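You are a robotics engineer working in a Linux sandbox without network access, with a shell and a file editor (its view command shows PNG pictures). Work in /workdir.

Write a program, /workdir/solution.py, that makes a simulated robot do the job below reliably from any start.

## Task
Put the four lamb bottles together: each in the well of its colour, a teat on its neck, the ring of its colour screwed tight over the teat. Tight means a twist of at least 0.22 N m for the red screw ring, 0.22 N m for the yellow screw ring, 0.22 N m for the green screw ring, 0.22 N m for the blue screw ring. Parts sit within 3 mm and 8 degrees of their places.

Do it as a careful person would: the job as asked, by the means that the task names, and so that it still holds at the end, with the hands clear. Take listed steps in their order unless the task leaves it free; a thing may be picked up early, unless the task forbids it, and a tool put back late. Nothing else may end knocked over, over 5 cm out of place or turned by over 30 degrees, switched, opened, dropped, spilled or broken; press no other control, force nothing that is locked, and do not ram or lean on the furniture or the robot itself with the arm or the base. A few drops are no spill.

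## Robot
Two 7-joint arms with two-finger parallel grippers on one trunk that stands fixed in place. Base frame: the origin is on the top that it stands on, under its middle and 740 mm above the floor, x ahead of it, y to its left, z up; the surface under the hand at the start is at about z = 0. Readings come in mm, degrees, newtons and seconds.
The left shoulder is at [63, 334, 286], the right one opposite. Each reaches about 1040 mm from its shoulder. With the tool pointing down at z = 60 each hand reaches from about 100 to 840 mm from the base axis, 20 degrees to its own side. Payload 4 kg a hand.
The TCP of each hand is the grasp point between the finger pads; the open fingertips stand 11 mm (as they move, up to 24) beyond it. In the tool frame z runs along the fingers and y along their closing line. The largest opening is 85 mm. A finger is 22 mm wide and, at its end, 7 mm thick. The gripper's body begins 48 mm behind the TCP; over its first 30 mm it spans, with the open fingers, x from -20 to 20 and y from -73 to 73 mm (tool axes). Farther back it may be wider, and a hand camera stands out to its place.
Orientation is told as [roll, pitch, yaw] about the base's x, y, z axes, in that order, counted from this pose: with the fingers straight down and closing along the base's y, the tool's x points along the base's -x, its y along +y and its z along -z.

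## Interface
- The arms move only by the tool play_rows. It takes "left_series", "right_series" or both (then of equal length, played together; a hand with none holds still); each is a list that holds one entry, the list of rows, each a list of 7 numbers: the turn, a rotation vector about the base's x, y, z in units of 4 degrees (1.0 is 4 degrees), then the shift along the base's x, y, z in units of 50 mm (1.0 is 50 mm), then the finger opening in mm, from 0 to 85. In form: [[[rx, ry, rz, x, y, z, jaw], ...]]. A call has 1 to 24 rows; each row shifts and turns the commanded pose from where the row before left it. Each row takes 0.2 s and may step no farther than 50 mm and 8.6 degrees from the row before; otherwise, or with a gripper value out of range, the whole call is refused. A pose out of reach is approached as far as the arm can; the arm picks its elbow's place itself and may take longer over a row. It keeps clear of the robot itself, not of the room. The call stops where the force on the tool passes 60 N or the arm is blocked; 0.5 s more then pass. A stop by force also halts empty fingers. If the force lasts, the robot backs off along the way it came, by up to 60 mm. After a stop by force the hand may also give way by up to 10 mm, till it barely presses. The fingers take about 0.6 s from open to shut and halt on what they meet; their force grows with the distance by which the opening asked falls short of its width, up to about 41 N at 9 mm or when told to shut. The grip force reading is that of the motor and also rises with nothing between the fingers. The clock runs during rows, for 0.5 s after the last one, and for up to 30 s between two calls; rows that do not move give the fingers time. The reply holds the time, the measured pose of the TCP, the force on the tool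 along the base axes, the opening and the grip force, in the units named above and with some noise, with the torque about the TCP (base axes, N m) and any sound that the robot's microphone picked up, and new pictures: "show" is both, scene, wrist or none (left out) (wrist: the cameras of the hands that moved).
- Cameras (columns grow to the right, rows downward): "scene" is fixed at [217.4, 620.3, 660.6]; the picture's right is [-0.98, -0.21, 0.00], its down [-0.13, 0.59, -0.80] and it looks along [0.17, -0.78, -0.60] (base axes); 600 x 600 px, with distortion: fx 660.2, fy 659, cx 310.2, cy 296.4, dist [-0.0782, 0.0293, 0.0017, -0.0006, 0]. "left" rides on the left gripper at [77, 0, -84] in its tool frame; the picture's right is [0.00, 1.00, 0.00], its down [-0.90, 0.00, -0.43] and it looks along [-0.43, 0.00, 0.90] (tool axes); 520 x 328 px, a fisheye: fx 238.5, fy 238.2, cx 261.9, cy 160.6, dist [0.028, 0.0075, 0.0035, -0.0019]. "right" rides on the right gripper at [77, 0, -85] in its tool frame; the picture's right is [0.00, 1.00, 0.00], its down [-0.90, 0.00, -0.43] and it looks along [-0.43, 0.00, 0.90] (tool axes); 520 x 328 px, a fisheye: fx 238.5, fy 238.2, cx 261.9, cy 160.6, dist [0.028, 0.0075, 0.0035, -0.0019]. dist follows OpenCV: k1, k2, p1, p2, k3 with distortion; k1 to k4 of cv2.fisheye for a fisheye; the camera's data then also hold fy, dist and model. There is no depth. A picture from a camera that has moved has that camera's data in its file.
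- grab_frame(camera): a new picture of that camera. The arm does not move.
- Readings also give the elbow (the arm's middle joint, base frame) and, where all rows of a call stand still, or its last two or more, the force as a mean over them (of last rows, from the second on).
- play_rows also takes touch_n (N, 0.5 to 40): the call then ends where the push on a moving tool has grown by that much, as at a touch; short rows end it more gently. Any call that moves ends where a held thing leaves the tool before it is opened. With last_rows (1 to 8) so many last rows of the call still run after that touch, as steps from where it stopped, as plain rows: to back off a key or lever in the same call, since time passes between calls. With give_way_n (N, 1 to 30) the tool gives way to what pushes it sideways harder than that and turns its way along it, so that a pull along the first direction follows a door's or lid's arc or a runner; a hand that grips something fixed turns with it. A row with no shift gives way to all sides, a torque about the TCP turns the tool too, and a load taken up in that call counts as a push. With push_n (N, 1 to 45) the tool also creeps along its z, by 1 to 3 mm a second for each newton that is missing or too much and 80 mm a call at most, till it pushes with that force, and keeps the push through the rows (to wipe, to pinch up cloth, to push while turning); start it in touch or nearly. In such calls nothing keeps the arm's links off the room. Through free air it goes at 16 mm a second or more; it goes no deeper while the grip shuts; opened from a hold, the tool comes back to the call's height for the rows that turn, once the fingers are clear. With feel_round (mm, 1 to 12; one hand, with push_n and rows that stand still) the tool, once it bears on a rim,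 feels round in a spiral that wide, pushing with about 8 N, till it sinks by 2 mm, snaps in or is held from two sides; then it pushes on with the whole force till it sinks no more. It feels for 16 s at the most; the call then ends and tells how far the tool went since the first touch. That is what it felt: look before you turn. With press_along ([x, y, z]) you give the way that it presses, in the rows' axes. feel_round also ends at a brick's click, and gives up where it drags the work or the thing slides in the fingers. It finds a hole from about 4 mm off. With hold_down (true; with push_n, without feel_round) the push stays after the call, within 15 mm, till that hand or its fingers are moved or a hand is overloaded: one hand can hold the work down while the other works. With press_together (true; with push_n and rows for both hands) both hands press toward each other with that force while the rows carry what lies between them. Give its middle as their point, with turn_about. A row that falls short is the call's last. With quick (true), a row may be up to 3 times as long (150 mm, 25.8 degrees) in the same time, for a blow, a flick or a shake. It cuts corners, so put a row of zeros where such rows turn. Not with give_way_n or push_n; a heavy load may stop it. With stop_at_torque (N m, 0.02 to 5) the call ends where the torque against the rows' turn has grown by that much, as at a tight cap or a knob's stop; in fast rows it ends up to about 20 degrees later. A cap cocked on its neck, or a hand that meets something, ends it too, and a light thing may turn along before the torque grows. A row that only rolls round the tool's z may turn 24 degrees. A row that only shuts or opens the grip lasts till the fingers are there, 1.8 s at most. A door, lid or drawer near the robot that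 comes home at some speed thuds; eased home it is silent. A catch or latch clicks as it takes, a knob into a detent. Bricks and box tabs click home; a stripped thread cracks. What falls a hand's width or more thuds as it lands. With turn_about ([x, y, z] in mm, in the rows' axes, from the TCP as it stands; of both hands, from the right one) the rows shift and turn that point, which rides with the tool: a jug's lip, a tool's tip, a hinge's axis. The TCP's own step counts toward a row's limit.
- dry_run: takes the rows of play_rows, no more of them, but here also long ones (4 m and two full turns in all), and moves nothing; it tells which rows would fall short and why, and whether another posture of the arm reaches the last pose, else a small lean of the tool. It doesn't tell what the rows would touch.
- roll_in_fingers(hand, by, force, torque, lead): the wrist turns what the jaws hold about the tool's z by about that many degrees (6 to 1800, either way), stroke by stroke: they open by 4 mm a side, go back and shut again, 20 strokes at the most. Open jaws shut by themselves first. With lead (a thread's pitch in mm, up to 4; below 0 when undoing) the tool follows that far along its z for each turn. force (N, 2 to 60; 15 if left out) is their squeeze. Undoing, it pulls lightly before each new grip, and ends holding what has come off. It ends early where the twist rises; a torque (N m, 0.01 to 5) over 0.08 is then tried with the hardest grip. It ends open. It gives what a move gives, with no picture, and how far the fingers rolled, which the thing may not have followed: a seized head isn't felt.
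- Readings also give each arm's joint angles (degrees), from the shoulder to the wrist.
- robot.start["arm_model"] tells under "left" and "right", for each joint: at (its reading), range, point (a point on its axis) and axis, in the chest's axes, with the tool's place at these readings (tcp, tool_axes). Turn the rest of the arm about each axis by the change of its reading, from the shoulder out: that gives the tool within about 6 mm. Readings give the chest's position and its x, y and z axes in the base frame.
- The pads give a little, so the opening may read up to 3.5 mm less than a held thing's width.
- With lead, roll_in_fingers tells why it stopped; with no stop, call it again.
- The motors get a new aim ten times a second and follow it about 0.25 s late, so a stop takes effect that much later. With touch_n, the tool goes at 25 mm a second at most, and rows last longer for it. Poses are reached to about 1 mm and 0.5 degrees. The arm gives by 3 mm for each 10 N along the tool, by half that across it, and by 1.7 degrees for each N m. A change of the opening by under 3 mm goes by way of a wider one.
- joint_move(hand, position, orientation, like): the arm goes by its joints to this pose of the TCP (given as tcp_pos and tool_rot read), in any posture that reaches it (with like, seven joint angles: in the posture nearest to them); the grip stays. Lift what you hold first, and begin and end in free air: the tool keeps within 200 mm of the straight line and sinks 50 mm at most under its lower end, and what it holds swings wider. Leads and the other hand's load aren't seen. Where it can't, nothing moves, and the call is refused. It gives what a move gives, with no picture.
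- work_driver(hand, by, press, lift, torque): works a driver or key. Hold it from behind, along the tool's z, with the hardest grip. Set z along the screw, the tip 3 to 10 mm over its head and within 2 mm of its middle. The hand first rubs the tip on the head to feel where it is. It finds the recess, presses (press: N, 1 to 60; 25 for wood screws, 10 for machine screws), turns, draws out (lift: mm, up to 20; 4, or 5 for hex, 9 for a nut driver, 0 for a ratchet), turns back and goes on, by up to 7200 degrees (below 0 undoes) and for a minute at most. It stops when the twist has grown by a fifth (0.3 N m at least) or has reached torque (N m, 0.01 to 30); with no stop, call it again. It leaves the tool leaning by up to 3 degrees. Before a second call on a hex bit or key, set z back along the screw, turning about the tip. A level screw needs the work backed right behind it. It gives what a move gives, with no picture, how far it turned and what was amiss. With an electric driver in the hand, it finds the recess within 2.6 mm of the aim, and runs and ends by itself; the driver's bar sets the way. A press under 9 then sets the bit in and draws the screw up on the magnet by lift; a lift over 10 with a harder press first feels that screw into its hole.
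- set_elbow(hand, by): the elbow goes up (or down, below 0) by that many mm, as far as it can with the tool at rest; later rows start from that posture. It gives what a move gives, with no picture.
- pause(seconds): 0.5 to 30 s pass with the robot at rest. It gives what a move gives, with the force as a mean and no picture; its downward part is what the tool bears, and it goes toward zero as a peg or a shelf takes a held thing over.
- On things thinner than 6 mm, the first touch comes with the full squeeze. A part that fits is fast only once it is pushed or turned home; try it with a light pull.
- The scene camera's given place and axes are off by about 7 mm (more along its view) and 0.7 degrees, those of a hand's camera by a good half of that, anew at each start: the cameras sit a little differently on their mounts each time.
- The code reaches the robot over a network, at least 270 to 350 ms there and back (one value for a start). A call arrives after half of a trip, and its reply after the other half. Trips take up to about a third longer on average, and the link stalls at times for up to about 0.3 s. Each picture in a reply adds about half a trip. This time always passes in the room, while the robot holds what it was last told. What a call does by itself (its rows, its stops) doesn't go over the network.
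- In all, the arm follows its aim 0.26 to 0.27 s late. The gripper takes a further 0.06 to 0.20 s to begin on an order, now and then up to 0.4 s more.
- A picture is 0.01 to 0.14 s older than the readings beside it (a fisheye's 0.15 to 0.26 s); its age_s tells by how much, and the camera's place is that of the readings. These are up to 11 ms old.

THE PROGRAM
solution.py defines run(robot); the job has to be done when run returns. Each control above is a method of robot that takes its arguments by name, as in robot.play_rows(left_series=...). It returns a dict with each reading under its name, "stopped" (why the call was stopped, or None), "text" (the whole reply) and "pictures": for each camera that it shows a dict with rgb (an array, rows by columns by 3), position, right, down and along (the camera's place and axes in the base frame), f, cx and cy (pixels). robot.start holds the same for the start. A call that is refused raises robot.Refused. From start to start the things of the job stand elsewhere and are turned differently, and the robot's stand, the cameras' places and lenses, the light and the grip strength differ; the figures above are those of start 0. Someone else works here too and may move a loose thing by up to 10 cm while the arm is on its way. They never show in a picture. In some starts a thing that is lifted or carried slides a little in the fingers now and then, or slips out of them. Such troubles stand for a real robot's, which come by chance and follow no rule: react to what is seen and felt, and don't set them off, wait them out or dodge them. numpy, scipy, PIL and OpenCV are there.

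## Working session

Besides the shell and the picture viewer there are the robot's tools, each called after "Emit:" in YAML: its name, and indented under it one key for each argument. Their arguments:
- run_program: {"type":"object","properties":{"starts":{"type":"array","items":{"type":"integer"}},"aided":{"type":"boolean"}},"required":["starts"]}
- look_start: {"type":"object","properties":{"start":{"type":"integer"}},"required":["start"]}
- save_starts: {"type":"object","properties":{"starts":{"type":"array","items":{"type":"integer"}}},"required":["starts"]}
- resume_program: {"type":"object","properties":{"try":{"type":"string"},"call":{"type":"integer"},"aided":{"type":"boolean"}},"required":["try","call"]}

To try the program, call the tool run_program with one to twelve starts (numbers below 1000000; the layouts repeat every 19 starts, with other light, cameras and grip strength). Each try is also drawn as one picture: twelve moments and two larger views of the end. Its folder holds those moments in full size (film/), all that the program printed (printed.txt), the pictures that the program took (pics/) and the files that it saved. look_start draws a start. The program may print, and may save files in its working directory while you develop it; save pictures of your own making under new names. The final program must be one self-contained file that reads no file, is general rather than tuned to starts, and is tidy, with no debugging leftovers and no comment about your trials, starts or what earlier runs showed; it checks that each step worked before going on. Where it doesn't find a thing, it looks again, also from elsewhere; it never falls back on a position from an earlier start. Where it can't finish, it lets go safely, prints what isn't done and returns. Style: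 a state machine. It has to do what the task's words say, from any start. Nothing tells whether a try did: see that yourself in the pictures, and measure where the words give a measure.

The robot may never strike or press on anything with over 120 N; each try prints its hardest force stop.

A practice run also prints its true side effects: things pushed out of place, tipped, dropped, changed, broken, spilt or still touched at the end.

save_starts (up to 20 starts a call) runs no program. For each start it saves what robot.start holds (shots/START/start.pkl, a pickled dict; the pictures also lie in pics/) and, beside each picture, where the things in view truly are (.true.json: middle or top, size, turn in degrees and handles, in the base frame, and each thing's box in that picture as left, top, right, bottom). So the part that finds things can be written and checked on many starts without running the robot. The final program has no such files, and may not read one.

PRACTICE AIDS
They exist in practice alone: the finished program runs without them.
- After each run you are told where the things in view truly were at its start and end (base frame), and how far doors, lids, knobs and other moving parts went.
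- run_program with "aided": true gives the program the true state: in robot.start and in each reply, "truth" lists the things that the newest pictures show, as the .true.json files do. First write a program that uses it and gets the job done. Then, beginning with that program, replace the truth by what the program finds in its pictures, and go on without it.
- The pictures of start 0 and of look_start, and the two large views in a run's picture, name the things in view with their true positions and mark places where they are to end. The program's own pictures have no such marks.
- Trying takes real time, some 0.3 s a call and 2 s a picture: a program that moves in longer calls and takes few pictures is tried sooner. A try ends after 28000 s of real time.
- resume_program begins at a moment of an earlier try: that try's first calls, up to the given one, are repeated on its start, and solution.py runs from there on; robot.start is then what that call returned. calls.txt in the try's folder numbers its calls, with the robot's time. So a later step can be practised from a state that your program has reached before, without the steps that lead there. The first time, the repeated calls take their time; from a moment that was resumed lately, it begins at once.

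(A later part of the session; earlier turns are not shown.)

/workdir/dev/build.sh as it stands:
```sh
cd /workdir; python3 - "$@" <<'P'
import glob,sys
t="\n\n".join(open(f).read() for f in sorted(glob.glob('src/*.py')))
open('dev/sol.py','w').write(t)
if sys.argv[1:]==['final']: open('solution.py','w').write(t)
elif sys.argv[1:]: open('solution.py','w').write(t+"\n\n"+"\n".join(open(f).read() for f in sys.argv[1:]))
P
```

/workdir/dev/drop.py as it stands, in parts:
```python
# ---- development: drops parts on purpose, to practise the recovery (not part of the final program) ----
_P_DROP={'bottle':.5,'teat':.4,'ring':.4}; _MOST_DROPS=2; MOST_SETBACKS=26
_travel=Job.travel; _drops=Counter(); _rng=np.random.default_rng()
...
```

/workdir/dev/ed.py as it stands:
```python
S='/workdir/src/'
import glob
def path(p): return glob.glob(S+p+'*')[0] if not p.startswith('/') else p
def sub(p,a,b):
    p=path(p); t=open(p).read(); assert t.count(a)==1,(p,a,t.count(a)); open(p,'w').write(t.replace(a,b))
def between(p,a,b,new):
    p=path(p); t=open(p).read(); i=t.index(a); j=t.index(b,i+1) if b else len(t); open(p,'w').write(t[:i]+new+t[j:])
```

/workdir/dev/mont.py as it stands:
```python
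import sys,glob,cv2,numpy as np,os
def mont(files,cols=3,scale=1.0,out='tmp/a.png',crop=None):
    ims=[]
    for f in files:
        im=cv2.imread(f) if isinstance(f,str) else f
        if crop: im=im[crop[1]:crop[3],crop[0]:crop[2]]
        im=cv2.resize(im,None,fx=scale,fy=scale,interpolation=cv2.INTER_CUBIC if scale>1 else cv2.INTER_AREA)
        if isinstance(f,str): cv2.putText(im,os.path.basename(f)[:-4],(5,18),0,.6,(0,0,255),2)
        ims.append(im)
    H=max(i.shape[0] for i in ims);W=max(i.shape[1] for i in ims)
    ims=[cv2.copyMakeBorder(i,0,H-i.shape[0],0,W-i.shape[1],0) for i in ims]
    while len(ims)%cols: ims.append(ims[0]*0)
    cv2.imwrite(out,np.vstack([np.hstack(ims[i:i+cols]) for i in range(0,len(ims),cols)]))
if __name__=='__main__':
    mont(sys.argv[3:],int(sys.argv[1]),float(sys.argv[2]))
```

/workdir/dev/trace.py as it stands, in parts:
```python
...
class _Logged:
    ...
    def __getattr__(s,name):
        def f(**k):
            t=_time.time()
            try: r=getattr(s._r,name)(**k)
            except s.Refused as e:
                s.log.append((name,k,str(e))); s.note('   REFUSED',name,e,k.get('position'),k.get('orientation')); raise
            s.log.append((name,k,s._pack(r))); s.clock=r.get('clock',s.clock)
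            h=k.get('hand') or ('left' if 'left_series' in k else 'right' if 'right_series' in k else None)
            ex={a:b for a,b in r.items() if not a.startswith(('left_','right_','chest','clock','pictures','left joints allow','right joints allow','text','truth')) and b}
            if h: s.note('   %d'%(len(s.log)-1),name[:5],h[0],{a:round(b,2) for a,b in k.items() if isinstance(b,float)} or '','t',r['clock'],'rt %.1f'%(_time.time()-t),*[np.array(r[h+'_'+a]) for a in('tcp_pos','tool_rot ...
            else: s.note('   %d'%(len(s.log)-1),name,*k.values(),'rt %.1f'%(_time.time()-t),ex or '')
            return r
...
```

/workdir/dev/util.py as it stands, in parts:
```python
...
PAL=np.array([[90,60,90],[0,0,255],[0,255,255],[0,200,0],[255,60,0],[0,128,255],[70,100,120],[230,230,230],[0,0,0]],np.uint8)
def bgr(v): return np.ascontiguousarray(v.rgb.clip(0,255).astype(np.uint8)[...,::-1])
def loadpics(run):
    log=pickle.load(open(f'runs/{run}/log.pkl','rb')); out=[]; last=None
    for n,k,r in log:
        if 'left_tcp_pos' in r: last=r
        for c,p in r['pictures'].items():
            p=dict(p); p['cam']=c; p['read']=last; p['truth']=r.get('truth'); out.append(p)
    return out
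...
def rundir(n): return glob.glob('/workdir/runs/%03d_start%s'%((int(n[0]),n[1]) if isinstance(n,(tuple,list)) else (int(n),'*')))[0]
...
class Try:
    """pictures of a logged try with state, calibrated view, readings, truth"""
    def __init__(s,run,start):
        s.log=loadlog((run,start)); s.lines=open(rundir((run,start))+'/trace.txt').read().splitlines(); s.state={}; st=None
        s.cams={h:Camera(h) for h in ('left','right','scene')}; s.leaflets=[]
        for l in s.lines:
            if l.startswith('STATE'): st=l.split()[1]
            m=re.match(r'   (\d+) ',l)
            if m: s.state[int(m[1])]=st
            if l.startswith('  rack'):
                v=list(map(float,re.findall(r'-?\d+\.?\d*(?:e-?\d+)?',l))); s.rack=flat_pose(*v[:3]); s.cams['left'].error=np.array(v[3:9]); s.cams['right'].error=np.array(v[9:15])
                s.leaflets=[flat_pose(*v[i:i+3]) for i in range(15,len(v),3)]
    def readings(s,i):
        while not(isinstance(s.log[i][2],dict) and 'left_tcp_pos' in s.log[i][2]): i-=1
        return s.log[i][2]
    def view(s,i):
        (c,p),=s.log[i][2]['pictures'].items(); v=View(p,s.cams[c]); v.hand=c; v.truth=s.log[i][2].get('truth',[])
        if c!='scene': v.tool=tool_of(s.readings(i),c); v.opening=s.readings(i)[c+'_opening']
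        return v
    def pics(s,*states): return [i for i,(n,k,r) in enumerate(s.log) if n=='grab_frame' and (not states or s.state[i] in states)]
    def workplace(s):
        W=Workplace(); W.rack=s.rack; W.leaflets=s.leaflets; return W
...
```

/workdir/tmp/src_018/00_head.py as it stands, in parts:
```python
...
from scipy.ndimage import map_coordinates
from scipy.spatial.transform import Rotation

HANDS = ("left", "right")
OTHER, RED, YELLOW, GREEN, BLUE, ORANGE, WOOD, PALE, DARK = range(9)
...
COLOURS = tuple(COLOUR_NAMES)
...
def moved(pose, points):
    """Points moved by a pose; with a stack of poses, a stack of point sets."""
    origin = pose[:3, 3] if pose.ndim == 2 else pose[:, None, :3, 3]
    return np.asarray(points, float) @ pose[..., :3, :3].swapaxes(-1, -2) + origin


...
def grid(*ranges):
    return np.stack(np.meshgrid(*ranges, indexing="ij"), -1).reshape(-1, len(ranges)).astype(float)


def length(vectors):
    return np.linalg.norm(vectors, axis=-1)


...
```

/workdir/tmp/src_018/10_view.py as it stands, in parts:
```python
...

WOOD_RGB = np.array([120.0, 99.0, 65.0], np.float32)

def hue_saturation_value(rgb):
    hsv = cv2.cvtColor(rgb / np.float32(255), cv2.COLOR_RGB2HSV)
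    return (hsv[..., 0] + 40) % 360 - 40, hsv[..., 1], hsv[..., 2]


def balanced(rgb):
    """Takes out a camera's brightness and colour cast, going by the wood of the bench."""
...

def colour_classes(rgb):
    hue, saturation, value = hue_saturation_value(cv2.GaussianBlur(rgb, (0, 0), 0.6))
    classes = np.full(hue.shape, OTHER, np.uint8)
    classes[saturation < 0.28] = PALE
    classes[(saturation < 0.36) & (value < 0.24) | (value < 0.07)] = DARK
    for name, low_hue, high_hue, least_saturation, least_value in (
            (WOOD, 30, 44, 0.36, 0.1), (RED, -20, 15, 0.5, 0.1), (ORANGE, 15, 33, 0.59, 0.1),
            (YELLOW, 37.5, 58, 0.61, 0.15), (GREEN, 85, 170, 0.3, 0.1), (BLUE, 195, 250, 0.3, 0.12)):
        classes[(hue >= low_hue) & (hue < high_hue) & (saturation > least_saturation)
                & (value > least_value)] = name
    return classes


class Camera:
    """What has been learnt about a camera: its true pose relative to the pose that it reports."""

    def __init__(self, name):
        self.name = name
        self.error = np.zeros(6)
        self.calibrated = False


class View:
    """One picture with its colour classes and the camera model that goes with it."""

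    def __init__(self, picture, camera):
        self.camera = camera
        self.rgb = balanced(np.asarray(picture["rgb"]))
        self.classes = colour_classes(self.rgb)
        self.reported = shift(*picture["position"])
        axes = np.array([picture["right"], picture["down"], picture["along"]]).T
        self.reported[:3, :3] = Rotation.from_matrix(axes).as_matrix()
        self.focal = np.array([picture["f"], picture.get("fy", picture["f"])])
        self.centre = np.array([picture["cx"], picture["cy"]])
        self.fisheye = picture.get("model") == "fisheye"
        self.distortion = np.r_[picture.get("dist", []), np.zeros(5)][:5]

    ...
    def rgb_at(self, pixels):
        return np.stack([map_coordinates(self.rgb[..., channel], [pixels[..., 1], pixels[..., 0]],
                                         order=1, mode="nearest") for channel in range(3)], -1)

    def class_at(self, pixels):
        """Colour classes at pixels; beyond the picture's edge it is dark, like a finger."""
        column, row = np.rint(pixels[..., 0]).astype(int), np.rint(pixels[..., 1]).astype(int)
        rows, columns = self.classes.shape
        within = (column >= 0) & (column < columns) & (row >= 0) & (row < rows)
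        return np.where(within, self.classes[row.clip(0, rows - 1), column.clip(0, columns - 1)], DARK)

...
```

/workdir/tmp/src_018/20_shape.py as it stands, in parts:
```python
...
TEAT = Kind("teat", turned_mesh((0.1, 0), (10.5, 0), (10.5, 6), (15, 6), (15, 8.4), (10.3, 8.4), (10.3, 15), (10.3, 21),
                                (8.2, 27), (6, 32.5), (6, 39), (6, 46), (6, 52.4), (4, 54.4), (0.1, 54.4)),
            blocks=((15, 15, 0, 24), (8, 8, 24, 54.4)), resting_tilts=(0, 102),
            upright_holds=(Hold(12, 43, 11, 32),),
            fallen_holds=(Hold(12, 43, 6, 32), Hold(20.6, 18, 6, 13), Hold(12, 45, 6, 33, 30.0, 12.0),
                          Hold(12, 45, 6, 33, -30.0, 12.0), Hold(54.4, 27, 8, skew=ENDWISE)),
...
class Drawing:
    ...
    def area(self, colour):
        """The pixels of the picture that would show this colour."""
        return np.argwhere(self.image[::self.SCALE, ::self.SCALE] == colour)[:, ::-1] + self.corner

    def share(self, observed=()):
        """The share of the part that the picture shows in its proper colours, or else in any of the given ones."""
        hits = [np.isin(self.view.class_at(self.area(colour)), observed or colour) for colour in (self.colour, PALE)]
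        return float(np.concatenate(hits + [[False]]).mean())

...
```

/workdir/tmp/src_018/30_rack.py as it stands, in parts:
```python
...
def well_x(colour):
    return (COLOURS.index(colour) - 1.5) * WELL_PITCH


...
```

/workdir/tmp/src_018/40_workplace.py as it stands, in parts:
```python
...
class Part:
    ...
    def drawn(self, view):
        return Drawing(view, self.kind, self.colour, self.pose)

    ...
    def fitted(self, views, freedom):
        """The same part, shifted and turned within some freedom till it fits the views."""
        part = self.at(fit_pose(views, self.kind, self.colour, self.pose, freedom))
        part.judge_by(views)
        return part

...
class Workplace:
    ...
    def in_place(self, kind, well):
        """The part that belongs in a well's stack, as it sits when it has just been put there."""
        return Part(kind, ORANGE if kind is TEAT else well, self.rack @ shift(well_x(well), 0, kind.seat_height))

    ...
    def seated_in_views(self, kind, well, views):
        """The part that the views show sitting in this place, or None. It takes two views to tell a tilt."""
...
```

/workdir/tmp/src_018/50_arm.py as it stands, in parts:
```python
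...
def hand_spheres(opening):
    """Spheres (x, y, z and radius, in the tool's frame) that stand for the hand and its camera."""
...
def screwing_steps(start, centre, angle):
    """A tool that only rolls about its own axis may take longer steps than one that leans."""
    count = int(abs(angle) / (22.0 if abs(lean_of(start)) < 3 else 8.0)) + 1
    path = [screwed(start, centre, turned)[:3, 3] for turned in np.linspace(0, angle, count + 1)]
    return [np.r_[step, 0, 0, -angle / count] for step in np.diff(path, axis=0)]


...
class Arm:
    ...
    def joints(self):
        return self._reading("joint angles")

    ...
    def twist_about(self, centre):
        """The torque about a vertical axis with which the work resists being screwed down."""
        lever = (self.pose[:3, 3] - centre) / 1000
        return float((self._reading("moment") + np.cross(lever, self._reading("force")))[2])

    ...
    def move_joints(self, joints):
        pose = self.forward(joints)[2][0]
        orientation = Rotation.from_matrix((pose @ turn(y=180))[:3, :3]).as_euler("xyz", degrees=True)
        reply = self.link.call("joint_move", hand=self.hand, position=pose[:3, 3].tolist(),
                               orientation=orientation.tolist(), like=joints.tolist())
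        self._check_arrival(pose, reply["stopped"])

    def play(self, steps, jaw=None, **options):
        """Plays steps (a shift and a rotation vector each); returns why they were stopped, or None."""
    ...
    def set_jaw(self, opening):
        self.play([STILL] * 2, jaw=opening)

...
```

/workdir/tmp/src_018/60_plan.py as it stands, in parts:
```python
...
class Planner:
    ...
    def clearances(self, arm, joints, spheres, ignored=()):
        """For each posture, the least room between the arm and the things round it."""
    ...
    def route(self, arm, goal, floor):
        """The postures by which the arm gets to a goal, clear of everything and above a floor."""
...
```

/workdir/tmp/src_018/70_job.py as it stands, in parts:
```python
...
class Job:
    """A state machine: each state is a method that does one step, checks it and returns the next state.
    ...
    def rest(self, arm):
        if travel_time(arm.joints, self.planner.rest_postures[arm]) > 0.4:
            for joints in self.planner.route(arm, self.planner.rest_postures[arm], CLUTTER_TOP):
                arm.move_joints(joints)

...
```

```bash
cd /workdir && python3 - <<'E'
import sys; sys.path.insert(0,'dev')
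from util import *
T=Try(18,42); i=T.pics()[-1]; ims=[bgr(T.view(i))]; print([l for l in T.lines if 'seated red ring' in l][-1])
T=Try(18,41); W=T.workplace()
for i,w in ((98,GREEN),(137,YELLOW),(157,BLUE)):
    v=T.view(i); p=W.in_place(TEAT,w).fitted([v],[1,1,0,0,0,0]); d=p.drawn(v); print(i,p.quality,d.share(),(p.pose-W.in_place(TEAT,w).pose)[:3,3], np.bincount(v.class_at(d.area(ORANGE)),minlength=9))
    px=d.area(ORANGE); h,s,val=hue_saturation_value(v.rgb_at(px)[None].astype(np.float32)); print([np.percentile(x,[10,50,90]).round(2) for x in (h,s,val)])
    if i==98: ims+=[bgr(v),PAL[v.classes],np.ascontiguousarray(list(T.log[i][2]['pictures'].values())[0]['rgb'][...,::-1])]
cv2.imwrite('tmp/a.png',np.vstack([np.hstack(ims[:2]),np.hstack(ims[2:])]))
E
grep -B4 -A4 'STATE tighten' runs/018_start39/trace.txt | grep -v '^--' | sed 's/ q \[.*\] / /; s/rt [0-9.]* //; s/  */ /g' | cut -c1-165 | grep -B7 -A1 'Mz 0.[67]'
```

```text
  seated red ring [264.5  27.2 134.5] tilt 0 q 0.49 off [-2.3  0.4 -9.2]
98 0.3051948051948052 0.42857142857142855 [1.26 0.1  0.  ] [ 51   0   0   0   0 684 765  95   0]
[array([31.5 , 32.9 , 34.35]), array([0.44, 0.66, 0.71]), array([0.52, 0.59, 0.77])]
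137 0.11227291040091446 0.3270558694287508 [ 0.58 -0.56  0.  ] [ 62   0   0   0   0 521 976  33   0]
[array([31.05, 33.04, 34.85]), array([0.47, 0.64, 0.71]), array([0.51, 0.64, 0.78])]
157 0.18406628425748883 0.3148502230720204 [ 0.3  -1.12  0.  ] [ 25   0   0   0   0 494 991  58   0]
[array([32.04, 33.33, 35.56]), array([0.48, 0.66, 0.7 ]), array([0.56, 0.63, 0.79])]
```

View /workdir/tmp/a.png

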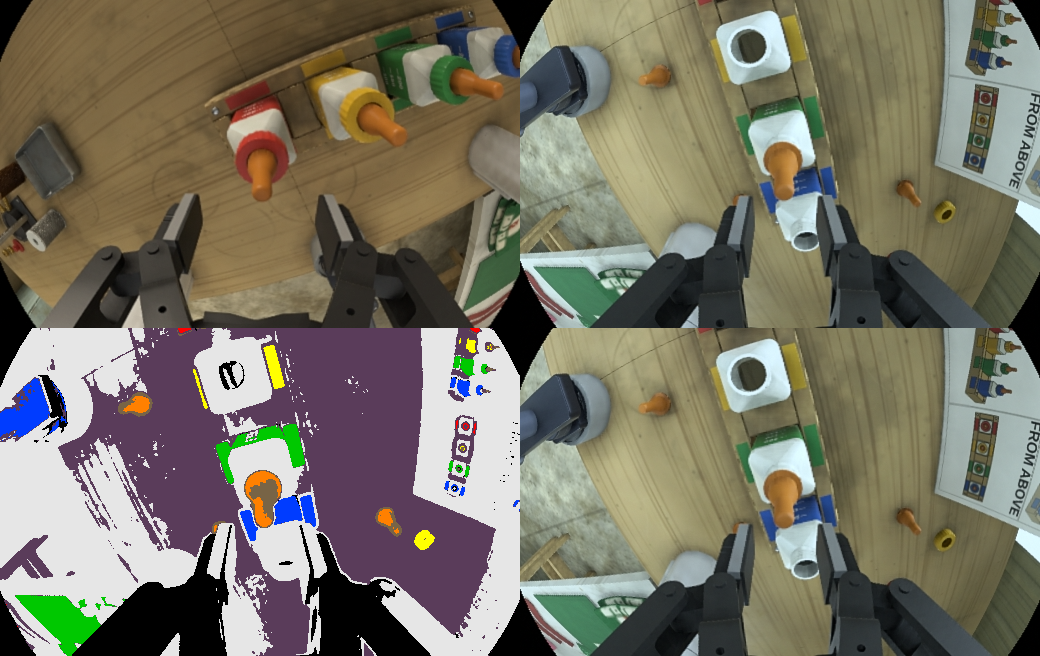

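Emit:
save_starts:
  starts: [1000,1001,1002,1003,1004,1005,1006,1007,1008,1009,1010,1011,1012,1013,1014,1015,1016,1017,1018,1019]

```text
shots/1000: start.pkl, pics/000_scene.true.json, pics/000_right.true.json, pics/000_left.true.json
shots/1001: start.pkl, pics/000_scene.true.json, pics/000_right.true.json, pics/000_left.true.json
shots/1002: start.pkl, pics/000_scene.true.json, pics/000_right.true.json, pics/000_left.true.json
shots/1003: start.pkl, pics/000_scene.true.json, pics/000_right.true.json, pics/000_left.true.json
shots/1004: start.pkl, pics/000_scene.true.json, pics/000_right.true.json, pics/000_left.true.json
shots/1005: start.pkl, pics/000_scene.true.json, pics/000_right.true.json, pics/000_left.true.json
shots/1006: start.pkl, pics/000_scene.true.json, pics/000_right.true.json, pics/000_left.true.json
shots/1007: start.pkl, pics/000_scene.true.json, pics/000_right.true.json, pics/000_left.true.json
shots/1008: start.pkl, pics/000_scene.true.json, pics/000_right.true.json, pics/000_left.true.json
shots/1009: start.pkl, pics/000_scene.true.json, pics/000_right.true.json, pics/000_left.true.json
shots/1010: start.pkl, pics/000_scene.true.json, pics/000_right.true.json, pics/000_left.true.json
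shots/1011: start.pkl, pics/000_scene.true.json, pics/000_right.true.json, pics/000_left.true.json
shots/1012: start.pkl, pics/000_scene.true.json, pics/000_right.true.json, pics/000_left.true.json
shots/1013: start.pkl, pics/000_scene.true.json, pics/000_right.true.json, pics/000_left.true.json
shots/1014: start.pkl, pics/000_scene.true.json, pics/000_right.true.json, pics/000_left.true.json
shots/1015: start.pkl, pics/000_scene.true.json, pics/000_right.true.json, pics/000_left.true.json
shots/1016: start.pkl, pics/000_scene.true.json, pics/000_right.true.json, pics/000_left.true.json
shots/1017: start.pkl, pics/000_scene.true.json, pics/000_right.true.json, pics/000_left.true.json
shots/1018: start.pkl, pics/000_scene.true.json, pics/000_right.true.json, pics/000_left.true.json
shots/1019: start.pkl, pics/000_scene.true.json, pics/000_right.true.json, pics/000_left.true.json
```

Emit:
save_starts:
  starts: [1020,1021,1022,1023,1024,1025,1026,1027,1028,1029,1030,1031,1032,1033,1034,1035,1036,1037,1038,1039]

```text
shots/1020: start.pkl, pics/000_scene.true.json, pics/000_right.true.json, pics/000_left.true.json
shots/1021: start.pkl, pics/000_scene.true.json, pics/000_right.true.json, pics/000_left.true.json
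shots/1022: start.pkl, pics/000_scene.true.json, pics/000_right.true.json, pics/000_left.true.json
shots/1023: start.pkl, pics/000_scene.true.json, pics/000_right.true.json, pics/000_left.true.json
shots/1024: start.pkl, pics/000_scene.true.json, pics/000_right.true.json, pics/000_left.true.json
shots/1025: start.pkl, pics/000_scene.true.json, pics/000_right.true.json, pics/000_left.true.json
shots/1026: start.pkl, pics/000_scene.true.json, pics/000_right.true.json, pics/000_left.true.json
shots/1027: start.pkl, pics/000_scene.true.json, pics/000_right.true.json, pics/000_left.true.json
shots/1028: start.pkl, pics/000_scene.true.json, pics/000_right.true.json, pics/000_left.true.json
shots/1029: start.pkl, pics/000_scene.true.json, pics/000_right.true.json, pics/000_left.true.json
shots/1030: start.pkl, pics/000_scene.true.json, pics/000_right.true.json, pics/000_left.true.json
shots/1031: start.pkl, pics/000_scene.true.json, pics/000_right.true.json, pics/000_left.true.json
shots/1032: start.pkl, pics/000_scene.true.json, pics/000_right.true.json, pics/000_left.true.json
shots/1033: start.pkl, pics/000_scene.true.json, pics/000_right.true.json, pics/000_left.true.json
shots/1034: start.pkl, pics/000_scene.true.json, pics/000_right.true.json, pics/000_left.true.json
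shots/1035: start.pkl, pics/000_scene.true.json, pics/000_right.true.json, pics/000_left.true.json
shots/1036: start.pkl, pics/000_scene.true.json, pics/000_right.true.json, pics/000_left.true.json
shots/1037: start.pkl, pics/000_scene.true.json, pics/000_right.true.json, pics/000_left.true.json
shots/1038: start.pkl, pics/000_scene.true.json, pics/000_right.true.json, pics/000_left.true.json
shots/1039: start.pkl, pics/000_scene.true.json, pics/000_right.true.json, pics/000_left.true.json
```

```bash
cd /workdir; cat > dev/t23.py <<'E'
from util import *
# gather a sample of raw pictures from all runs and shots
out=[]
for d in sorted(glob.glob('runs/01[1-48]_*')):
    s=int(d.split('start')[1])
    if any(o[0]==s for o in out): continue
    log=pickle.load(open(d+'/log.pkl','rb')); pics=[(n,c,p) for n,(_,k,r) in enumerate(log) if isinstance(r,dict) for c,p in r['pictures'].items()][:80]
    for n,c,p in pics: out.append((s,c,n,cv2.imdecode(np.frombuffer(p['rgb'],np.uint8),1)[::3,::3].copy(),d))
for s in range(1000,1040):
    d=pickle.load(open(f'shots/{s}/start.pkl','rb'))
    for c,p in d['pictures'].items(): out.append((s,c,0,np.asarray(p['rgb'])[::3,::3].copy(),None))
pickle.dump(out,open('tmp/samples.pkl','wb')); print(len(out),len({o[0] for o in out}))
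E
python3 dev/t23.py; grep -A9 'STATE tighten' runs/018_start39/trace.txt | grep -B3 check_ring | sed 's/ q \[.*\] / /; s/rt [0-9.]* //; s/  */ /g' | cut -c1-125
```

```text
3276 82
 183 play_ l t 409.1 [ 266.2 -148.6 151.4] [-0.1 0. 39.9] [-0.5 -0.5 0.8] Mz 0.01 o 39.9 39.4 
 184 play_ l t 410.2 [ 266.2 -148.4 151.4] [-0.1 0. 38.8] [-0.9 0.2 0.2] Mz 0.27 o 39.9 39.4 
 185 play_ l t 411.4 [ 265.8 -148.5 151.3] [-0.1 0. 37.4] [-0.7 -0.1 0.7] Mz 0.41 o 39.9 38.6 
STATE check_ring 
--
 226 play_ l t 511.7 [266. -61.7 151.7] [-0.2 0.1 41. ] [-0.4 0.4 -0.6] Mz 0.03 o 39.5 39.8 
 227 play_ l t 512.8 [265.9 -61.4 151.7] [-0.1 0.2 39.9] [-0.4 -0.3 0.2] Mz 0.25 o 39.5 39.7 
 228 play_ l t 513.9 [265.6 -61.1 151.8] [-0.2 0.1 39.4] [0.4 1.9 0.3] Mz 0.72 o 39.5 39.3 
STATE check_ring 
```

```bash
cd /workdir && cat > dev/t24.py <<'E'
from util import *
from scipy.ndimage import gaussian_filter
S=pickle.load(open('tmp/samples.pkl','rb'))
def tint(rgb): l=np.log(rgb+1.0); return l[...,[0,2]]-l[...,[1]]
W=tint(WOOD_RGB); res={}
for s,c,n,im,_ in S:
    px=im.reshape(-1,3).astype(np.float32); px=px[px.max(1)>35]; t=tint(px)-W
    H,e,_=np.histogram2d(*t.T,bins=61,range=[[-.305,.305]]*2); H=gaussian_filter(H,2); cs=(e[1:]+e[:-1])/2
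    i=np.unravel_index(H.argmax(),H.shape); m=cs[list(i)]; sel=length(t-m)<.06
    h,sa,v=hue_saturation_value(np.median(px[sel],0)[None,None]); old=balanced(im).reshape(-1,3)[im.reshape(-1,3).max(1)>35][sel]
    res.setdefault((s,c),[]).append((*m,sel.mean(),float(h),float(sa),float(v),length(tint(np.median(old,0))-W)))
M={k:np.median(v,0) for k,v in res.items()}; A=np.array(list(M.values()))
print(np.percentile(A,[0,2,10,50,90,98,100],axis=0))
for k,v in res.items():
    v=np.array(v); d=length(v[:,:2]-M[k][:2])
    if d.max()>.1 or v[:,6].max()>.06 or length(M[k][:2])>.16: print(k,M[k],'n',len(v),'spread',d.max().round(2),(d>.1).sum(),'old bad',(v[:,6]>.06).sum(),v[:,6].max().round(2))
E
python3 dev/t24.py 2>&1 | grep -v -i deprec | cut -c1-150 | head -50
```

```text
  res.setdefault((s,c),[]).append((*m,sel.mean(),float(h),float(sa),float(v),length(tint(np.median(old,0))-W)))
[[ -0.3   -0.09   0.17  29.3    0.12   0.35   0.  ]
 [ -0.1   -0.07   0.23  33.29   0.35   0.38   0.  ]
 [ -0.05  -0.04   0.3   34.63   0.41   0.41   0.01]
 [ -0.01   0.01   0.44  37.5    0.45   0.47   0.01]
 [  0.04   0.06   0.54  40.42   0.49   0.56   0.01]
 [  0.06   0.1    0.58  43.01   0.52   0.64   0.05]
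 [  0.08   0.3    0.61 108.46   0.55   0.78   0.41]]
(1, 'left') [ 0.04 -0.02  0.56 34.74  0.49  0.44  0.01] n 30 spread 0.35 2 old bad 2 0.35
(11, 'right') [-0.01 -0.01  0.46 38.44  0.46  0.51  0.01] n 38 spread 0.34 3 old bad 3 0.34
(11, 'left') [-0.01 -0.01  0.5  38.28  0.46  0.47  0.01] n 27 spread 0.34 2 old bad 2 0.34
(17, 'right') [-0.07  0.01  0.52 42.69  0.42  0.51  0.01] n 51 spread 0.25 1 old bad 1 0.23
(2, 'right') [-0.01  0.03  0.45 36.92  0.44  0.54  0.01] n 47 spread 0.23 7 old bad 7 0.25
(6, 'right') [-0.02  0.01  0.5  37.94  0.44  0.58  0.01] n 30 spread 0.32 3 old bad 3 0.32
(7, 'right') [ 0.03  0.    0.5  34.62  0.48  0.64  0.01] n 38 spread 0.33 1 old bad 1 0.34
(9, 'right') [ 0.02 -0.03  0.54 36.61  0.48  0.45  0.01] n 45 spread 0.37 1 old bad 1 0.36
(9, 'left') [ 0.01 -0.03  0.48 37.37  0.48  0.46  0.01] n 16 spread 0.21 2 old bad 2 0.22
(15, 'right') [ 0.01 -0.02  0.52 36.86  0.48  0.56  0.01] n 46 spread 0.35 4 old bad 4 0.36
(18, 'right') [ 0.04 -0.05  0.49 35.14  0.51  0.59  0.01] n 63 spread 0.33 1 old bad 1 0.33
(18, 'left') [-0.01  0.    0.49 37.78  0.46  0.47  0.01] n 15 spread 0.33 1 old bad 1 0.34
(20, 'right') [ 0.02  0.    0.48 35.47  0.47  0.59  0.01] n 64 spread 0.33 3 old bad 3 0.36
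(21, 'right') [-0.09  0.03  0.56 44.35  0.39  0.47  0.01] n 34 spread 0.22 1 old bad 1 0.22
(23, 'right') [ 0.03 -0.02  0.38 35.17  0.49  0.56  0.01] n 36 spread 0.35 11 old bad 11 0.36
(23, 'left') [ 0.06 -0.03  0.43 33.54  0.51  0.46  0.01] n 42 spread 0.33 3 old bad 3 0.35
(24, 'scene') [ -0.3    0.29   0.17 108.46   0.12   0.42   0.41] n 2 spread 0.0 0 old bad 2 0.41
(24, 'right') [-0.04  0.03  0.54 39.6   0.42  0.47  0.01] n 73 spread 0.21 3 old bad 3 0.2
(29, 'right') [ 0.   -0.03  0.53 37.65  0.48  0.4   0.01] n 48 spread 0.36 1 old bad 1 0.35
(29, 'left') [ 0.01 -0.01  0.4  36.73  0.47  0.42  0.01] n 16 spread 0.34 2 old bad 2 0.34
(31, 'left') [ 0.06 -0.01  0.43 32.73  0.5   0.42  0.01] n 22 spread 0.34 2 old bad 2 0.37
(33, 'left') [-0.01  0.    0.5  37.28  0.46  0.56  0.01] n 70 spread 0.33 5 old bad 5 0.36
(25, 'right') [-0.01  0.01  0.45 37.61  0.45  0.53  0.01] n 54 spread 0.32 3 old bad 2 0.33
(25, 'left') [ 0.04  0.    0.51 33.89  0.48  0.61  0.01] n 24 spread 0.33 2 old bad 2 0.35
(26, 'left') [ 0.03  0.    0.54 35.22  0.47  0.41  0.01] n 27 spread 0.32 1 old bad 1 0.36
(28, 'right') [-0.01  0.04  0.47 36.77  0.43  0.55  0.01] n 45 spread 0.29 1 old bad 1 0.37
(40, 'right') [-0.03  0.03  0.52 39.    0.43  0.53  0.01] n 57 spread 0.22 1 old bad 1 0.23
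(41, 'right') [-0.15  0.1   0.54 51.63  0.31  0.54  0.18] n 53 spread 0.02 0 old bad 53 0.2
(42, 'left') [ 0.    0.01  0.5  37.05  0.45  0.46  0.01] n 58 spread 0.32 2 old bad 2 0.32
(43, 'right') [-0.06  0.    0.54 42.52  0.43  0.46  0.01] n 64 spread 0.33 1 old bad 1 0.33
(44, 'right') [ 0.01  0.01  0.5  36.18  0.46  0.56  0.01] n 35 spread 0.32 2 old bad 2 0.34
(46, 'right') [-0.01 -0.01  0.51 38.46  0.46  0.6   0.01] n 57 spread 0.34 1 old bad 1 0.35
(49, 'right') [-0.05 -0.03  0.41 41.64  0.46  0.54  0.01] n 29 spread 0.36 3 old bad 3 0.35
(49, 'left') [ 0.03 -0.07  0.47 36.23  0.51  0.44  0.01] n 49 spread 0.34 6 old bad 6 0.34
(1005, 'left') [-0.14  0.3   0.34 40.8   0.19  0.53  0.34] n 1 spread 0.0 0 old bad 1 0.34
(1008, 'left') [-0.12  0.24  0.4  41.67  0.22  0.65  0.32] n 1 spread 0.0 0 old bad 1 0.32
(1010, 'scene') [-0.07  0.3   0.31 29.3   0.22  0.78  0.41] n 1 spread 0.0 0 old bad 1 0.41
```

```bash
cd /workdir && python3 - <<'E'
import sys; sys.path.insert(0,'dev')
from ed import *
between('10','WOOD_RGB = ','def colour_classes','''WOOD_RGB = np.array([120.0, 99.0, 65.0])
CASTS = grid(*[np.arange(-0.26, 0.27, 0.02)] * 2)   # logarithms of a camera's gains for red and blue over green


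''')
sub('10','''    hue, saturation, value = hue_saturation_value(cv2.GaussianBlur(rgb, (0, 0), 0.6))
''','''    hue, saturation, value = cv2.split(cv2.cvtColor(cv2.GaussianBlur(rgb, (0, 0), 0.6) / 255, cv2.COLOR_RGB2HSV))
    hue = (hue + 40) % 360 - 40
''')
between('10','class Camera:','class View:','''class Camera:
    """What has been learnt about a camera: how it sits on its mount, and how it renders colours."""

    def __init__(self, name):
        self.name = name
        self.error = np.zeros(6)    # its true pose relative to the pose that it reports
        self.calibrated = False
        self.cast_votes = np.zeros(len(CASTS))
        self.gains = np.ones(3)

    def balanced(self, rgb):
        """Takes out the brightness and the colour cast, going by the commonest colour that could be the bench's."""
        sample = rgb[::6, ::6][rgb[::6, ::6].max(axis=2) > 35]
        ratios = np.log(np.maximum(sample, 1) / WOOD_RGB)
        misses = cdist(CASTS, ratios[:, ::2] - ratios[:, 1:2])
        self.cast_votes += (misses < 0.04).sum(axis=1) * np.exp(-(length(CASTS) / 0.14) ** 2)
        wood = sample[misses[self.cast_votes.argmax()] < 0.08]
        if len(wood) > 100:
            self.gains = WOOD_RGB / np.median(wood, axis=0)
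        return (rgb * self.gains).astype(np.float32)


''')
sub('10','self.rgb = balanced(np','self.rgb = camera.balanced(np')
sub('00','from scipy.spatial.transform','from scipy.spatial.distance import cdist\nfrom scipy.spatial.transform')
E
sh dev/build.sh; cat > dev/t24.py <<'E'
from util import *
S=pickle.load(open('tmp/samples.pkl','rb')); cams={}; res={}; t=time.time()
for s,c,n,im,_ in S:
    cam=cams.setdefault((s,c),Camera(c)); big=np.repeat(np.repeat(im,3,0),3,1); b=cam.balanced(big)
    res.setdefault((s,c),[]).append((*CASTS[cam.cast_votes.argmax()],(colour_classes(b)==WOOD).mean()))
print('ms each',(time.time()-t)/len(S)*1000)
for k,v in res.items():
    v=np.array(v); d=length(v[:,:2]-v[-1,:2])
    if d.max()>.05 or length(v[-1,:2])>.12 or v[:,2].min()<.15: print(k,v[0],v[-1],len(v),'least wood',v[:,2].min().round(2))
T=Try(18,41); W=T.workplace()
for i,w in ((98,GREEN),(137,YELLOW),(157,BLUE)): print(W.seated_in_views(TEAT,w,[T.view(i)]).quality)
E
python3 dev/t24.py
```

```text
ms each 17.914322633591908
(19, 'left') [-0.02  0.04  0.36] [-0.02  0.04  0.38] 33 least wood 0.14
(24, 'scene') [-0.18  0.1   0.34] [-0.18  0.1   0.34] 2 least wood 0.34
(28, 'right') [-0.    0.02  0.48] [-0.    0.04  0.54] 45 least wood 0.06
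(41, 'right') [-0.12  0.08  0.57] [-0.14  0.1   0.63] 53 least wood 0.4
0.8120682149414192
0.8417314095449501
0.8837095431621211
```

```bash
cd /workdir; cat > dev/t25.py <<'E'
from util import *
S=pickle.load(open('tmp/samples.pkl','rb')); res={}
for s,c,n,im,_ in S:
    if c!='scene' and n==0:
        cam=Camera(c); cam.balanced(np.repeat(np.repeat(im,3,0),3,1)); res[s,c]=round(120/cam.gains[0])
v=sorted(res.items(),key=lambda x:x[1]); print(v[:5],v[-7:])
Q={}
for run,s in [(18,s) for s in range(38,50)]+[(14,25),(14,20)]:
    T=Try(run,s); W=T.workplace(); n=0; st=None
    for l in T.lines:
        m=re.match(r'   (\d+) ',l)
        if m: n=int(m[1])
        if l.startswith('  seated '):
            xy=list(map(float,re.findall(r'-?\d+\.?\d*',l)[:2])); w=min(COLOURS,key=lambda w:length(moved(T.rack,[well_x(w),0,0])[:2]-xy)); k=KN[l.split()[2]]
            v=T.view(n); red=120/v.camera.gains[0]; (c,p),=T.log[n][2]['pictures'].items()
            for target in (0,75,175,200):
                q=dict(p); q['rgb']=np.clip(p['rgb']*(target/red if target else 1.)+np.random.normal(0,3*(target==75),p['rgb'].shape),0,255).astype(np.uint8)
                part=W.seated_in_views(k,w,[View(q,v.camera)]); Q.setdefault((k.name,w if k is not TEAT else 5),{}).setdefault(target,[]).append(part.quality if part else 0)
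for k in sorted(Q): print(k,{t:(np.percentile(v,[0,10,50]).round(2).tolist(),v.count(0)) for t,v in Q[k].items()})
E
python3 dev/t25.py
```

```text
[((1008, 'right'), 87), ((1002, 'right'), 91), ((10, 'left'), 92), ((40, 'left'), 93), ((45, 'left'), 93)] [((19, 'right'), 145), ((33, 'left'), 147), ((7, 'right'), 148), ((1021, 'left'), 151), ((8, 'right'), 152), ((1007, 'right'), 154), ((8, 'left'), 175)]
('bottle', 1) {0: ([0.47, 0.51, 0.55], 0), 75: ([0.44, 0.48, 0.55], 0), 175: ([0.47, 0.51, 0.55], 0), 200: ([0.47, 0.51, 0.55], 0)}
('bottle', 2) {0: ([0.47, 0.5, 0.56], 0), 75: ([0.46, 0.47, 0.51], 0), 175: ([0.47, 0.49, 0.54], 0), 200: ([0.5, 0.5, 0.55], 0)}
('bottle', 3) {0: ([0.49, 0.51, 0.56], 0), 75: ([0.46, 0.48, 0.55], 0), 175: ([0.5, 0.5, 0.56], 0), 200: ([0.48, 0.51, 0.55], 0)}
('bottle', 4) {0: ([0.43, 0.49, 0.5], 0), 75: ([0.43, 0.47, 0.5], 0), 175: ([0.44, 0.49, 0.51], 0), 200: ([0.43, 0.49, 0.51], 0)}
('ring', 1) {0: ([0.47, 0.5, 0.55], 0), 75: ([0.46, 0.48, 0.53], 0), 175: ([0.46, 0.5, 0.55], 0), 200: ([0.46, 0.49, 0.55], 0)}
('ring', 2) {0: ([0.45, 0.5, 0.54], 0), 75: ([0.41, 0.45, 0.5], 0), 175: ([0.43, 0.49, 0.54], 0), 200: ([0.36, 0.46, 0.53], 0)}
('ring', 3) {0: ([0.47, 0.5, 0.54], 0), 75: ([0.48, 0.49, 0.52], 0), 175: ([0.47, 0.5, 0.54], 0), 200: ([0.48, 0.5, 0.54], 0)}
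('ring', 4) {0: ([0.47, 0.48, 0.52], 0), 75: ([0.46, 0.48, 0.51], 0), 175: ([0.47, 0.49, 0.52], 0), 200: ([0.47, 0.48, 0.52], 0)}
('teat', 5) {0: ([0.56, 0.69, 0.84], 0), 75: ([0.58, 0.65, 0.8], 0), 175: ([0.56, 0.71, 0.84], 0), 200: ([0.5, 0.61, 0.78], 0)}
```

```bash
cd /workdir && python3 - <<'E'
import sys; sys.path.insert(0,'dev')
from util import *
cases=[]
for run,s,most in ((18,42,3),(14,31,1),(17,29,1)):
    log=pickle.load(open(rundir((run,s))+'/log.pkl','rb')); last=None; n=0
    for name,k,r in log:
        if isinstance(r,str) and n<most: n+=1; cases.append((k['hand'],last[k['hand']+'_joint angles'],np.round(k['like'],1).tolist())); print(cases[-1])
        if isinstance(r,dict) and 'left_tcp_pos' in r: last=r
open('dev/x5.py','w').write('_CASES=%r\n'%cases+'''
_tighten=Job.tighten; _survey=Job.survey
def _hard(self):
    nxt=_tighten(self); arm=self.arm; c=self.part.middle; tw=[self.twist]; snd=[]
    for a in [1.5]*10+[8]*2+[22]:
        arm.play(screwing_steps(arm.pose,c,a)); tw.append(arm.twist_about(c)); snd+=[l for l in self.link.readings['text'].splitlines() if 'sound' in l or 'crack' in l or 'heard' in l]
    print('HARD',np.round(tw,2).tolist(),snd); return nxt
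Job.tighten=_hard
def _joints(self):
    for a in self.arms: self.rest(a)
    for h,q0,q1 in _CASES:
        arm=self.arms[HANDS.index(h)]; q0=np.array(q0); q1=np.array(q1); out=[]
        try:
            arm.set_jaw(34.)
            if self.planner.clearances(arm,np.linspace(q0,q1,30),hand_spheres(34.)).min()<0: print('skip'); continue
            for q in self.planner.route(arm,q0,150): arm.move_joints(q)
            try: arm.move_joints(q1); out.append('direct ok')
            except Setback as e:
                out.append('direct no')
                for f in (.5,1): arm.move_joints(q0+f*(q1-q0)); out.append((f,arm.joints.round().tolist()))
        except Setback as e: out.append(str(e)[:50])
        print('JOINT',h,out); self.rest(arm)
    return _survey(self)
Job.survey=_joints
''')
E
sh dev/build.sh dev/trace.py dev/x5.py
```

```text
('left', [41.8, 14.2, -4.5, 123.1, 34.0, 43.3, 76.7], [38.7, 43.9, -0.0, 87.2, 67.7, 81.9, -131.2])
('left', [40.1, 8.4, -6.3, 117.0, 28.3, 53.5, 85.0], [54.1, 48.4, -0.0, 88.1, 57.8, 89.4, -141.0])
('left', [40.1, 8.4, -6.3, 117.0, 28.4, 53.6, 84.9], [38.0, 39.0, -0.0, 87.2, 48.8, 103.9, -139.0])
('right', [-50.5, -0.2, 5.9, 100.2, -0.1, 79.9, -41.2], [-87.7, 37.7, 0.0, 136.3, -12.9, 51.8, -1.9])
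('right', [36.4, 53.7, 0.0, 74.3, -19.2, 85.7, -24.8], [63.0, 32.8, -0.0, 77.2, 80.0, 91.2, -132.8])
```

Emit:
run_program:
  starts: [39]
  aided: true

```text
start 39: the program ran to its end; ended at 1039 s after 453 calls; force stops 0; side effects: none; picture: runs/021_start39/film.png
truly, at the start (base frame, mm): red bottle middle [381.0, 44.0, 64.0], turned 85.0 degrees; rubber teat middle [104.0, -65.0, 27.0], turned -141.0 degrees; yellow bottle middle [122.0, 46.0, 64.0], turned -113.0 degrees; rubber teat middle [202.0, -304.0, 27.0], turned 57.0 degrees; green bottle middle [344.0, 177.0, 64.0], turned 6.0 degrees; rubber teat middle [415.0, -438.0, 27.0], turned 76.0 degrees; blue bottle middle [262.0, 203.0, 64.0], turned -20.0 degrees; rubber teat middle [378.0, -285.0, 27.0], turned 42.0 degrees; red screw ring middle [127.0, -459.0, 9.0], turned 0.0 degrees; yellow screw ring middle [426.0, -69.0, 9.0], turned 95.0 degrees; green screw ring middle [129.0, -181.0, 9.0], turned 39.0 degrees; blue screw ring middle [254.0, -376.0, 9.0], turned -120.0 degrees; bottle leaflet middle [571.0, 10.0, 133.0], turned -92.0 degrees
truly, at the end (base frame, mm): red bottle middle [265.0, 27.0, 74.0], turned 86.0 degrees; rubber teat middle [266.0, -61.0, 159.0], turned -105.0 degrees; yellow bottle middle [265.0, -61.0, 74.0], turned -93.0 degrees; rubber teat middle [265.0, -149.0, 159.0], turned 50.0 degrees; green bottle middle [265.0, -149.0, 74.0], turned -3.0 degrees; rubber teat middle [265.0, 28.0, 159.0], turned 125.0 degrees; blue bottle middle [265.0, -237.0, 74.0], turned 177.0 degrees; rubber teat middle [265.0, -236.0, 159.0], turned 24.0 degrees; red screw ring middle [265.0, 27.0, 134.0], turned -56.0 degrees; yellow screw ring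 middle [265.0, -61.0, 134.0], turned 68.0 degrees; green screw ring middle [265.0, -149.0, 134.0], turned 27.0 degrees; blue screw ring middle [265.0, -237.0, 134.0], turned -146.0 degrees; new cartridge middle [265.0, 525.0, 40.0], turned -90.0 degrees; clogged cartridge middle [400.0, 545.0, 40.0], turned -90.0 degrees
skip
JOINT left ['direct ok']
JOINT left ['direct ok']
JOINT right ['direct no', (0.5, [-68.0, 19.0, 5.0, 118.0, -7.0, 66.0, -21.0]), 'joint_move was refused: it found no way there; not']
JOINT right ['the right hand fell short: out of reach']
Setback: the red bottle is not where it was seen.
Setback: the right hand fell short: stopped (right hand): the held thing left the tool; the commanded pose is now the measured one.
Setback: the rubber teat needs another grip.
HARD [0.44, 0.52, 0.61, 0.7, 0.73, 0.74, 0.87, 0.85, 0.8, 0.98, 1.15, 0.81, 0.53, 0.84] []
HARD [0.5, 0.64, 0.7, 0.78, 0.8, 0.91, 0.98, 1.02, 1.06, 0.99, 0.95, 0.74, 0.54, 0.73] []
HARD [0.62, 0.7, 0.77, 0.82, 0.94, 1.06, 1.0, 0.93, 0.98, 0.97, 0.86, 0.72, 0.43, 0.59] []
HARD [0.35, 0.43, 0.47, 0.65, 0.78, 0.83, 0.92, 1.01, 1.09, 1.15, 1.03, 0.74, 0.55, 0.73] []
Done at the red well, with a twist of 0.35 N m.
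Done at the yellow well, with a twist of 0.44 N m.
Done at the green well, with a twist of 0.50 N m.
Done at the blue well, with a twist of 0.62 N m.
sim 1038 s, real 741 s, calls 454, setbacks 3
```

```bash
cd /workdir; cat >> dev/drop.py <<'E'
_print=print
def print(*a):
    if not str(a[0]).startswith('Done'): _print(*a,end='; ')
E
sed -i 's/MOST_SETBACKS=26/MOST_SETBACKS=32/' dev/drop.py; sh dev/build.sh dev/trace.py dev/drop.py
```

```text
(no output)
```

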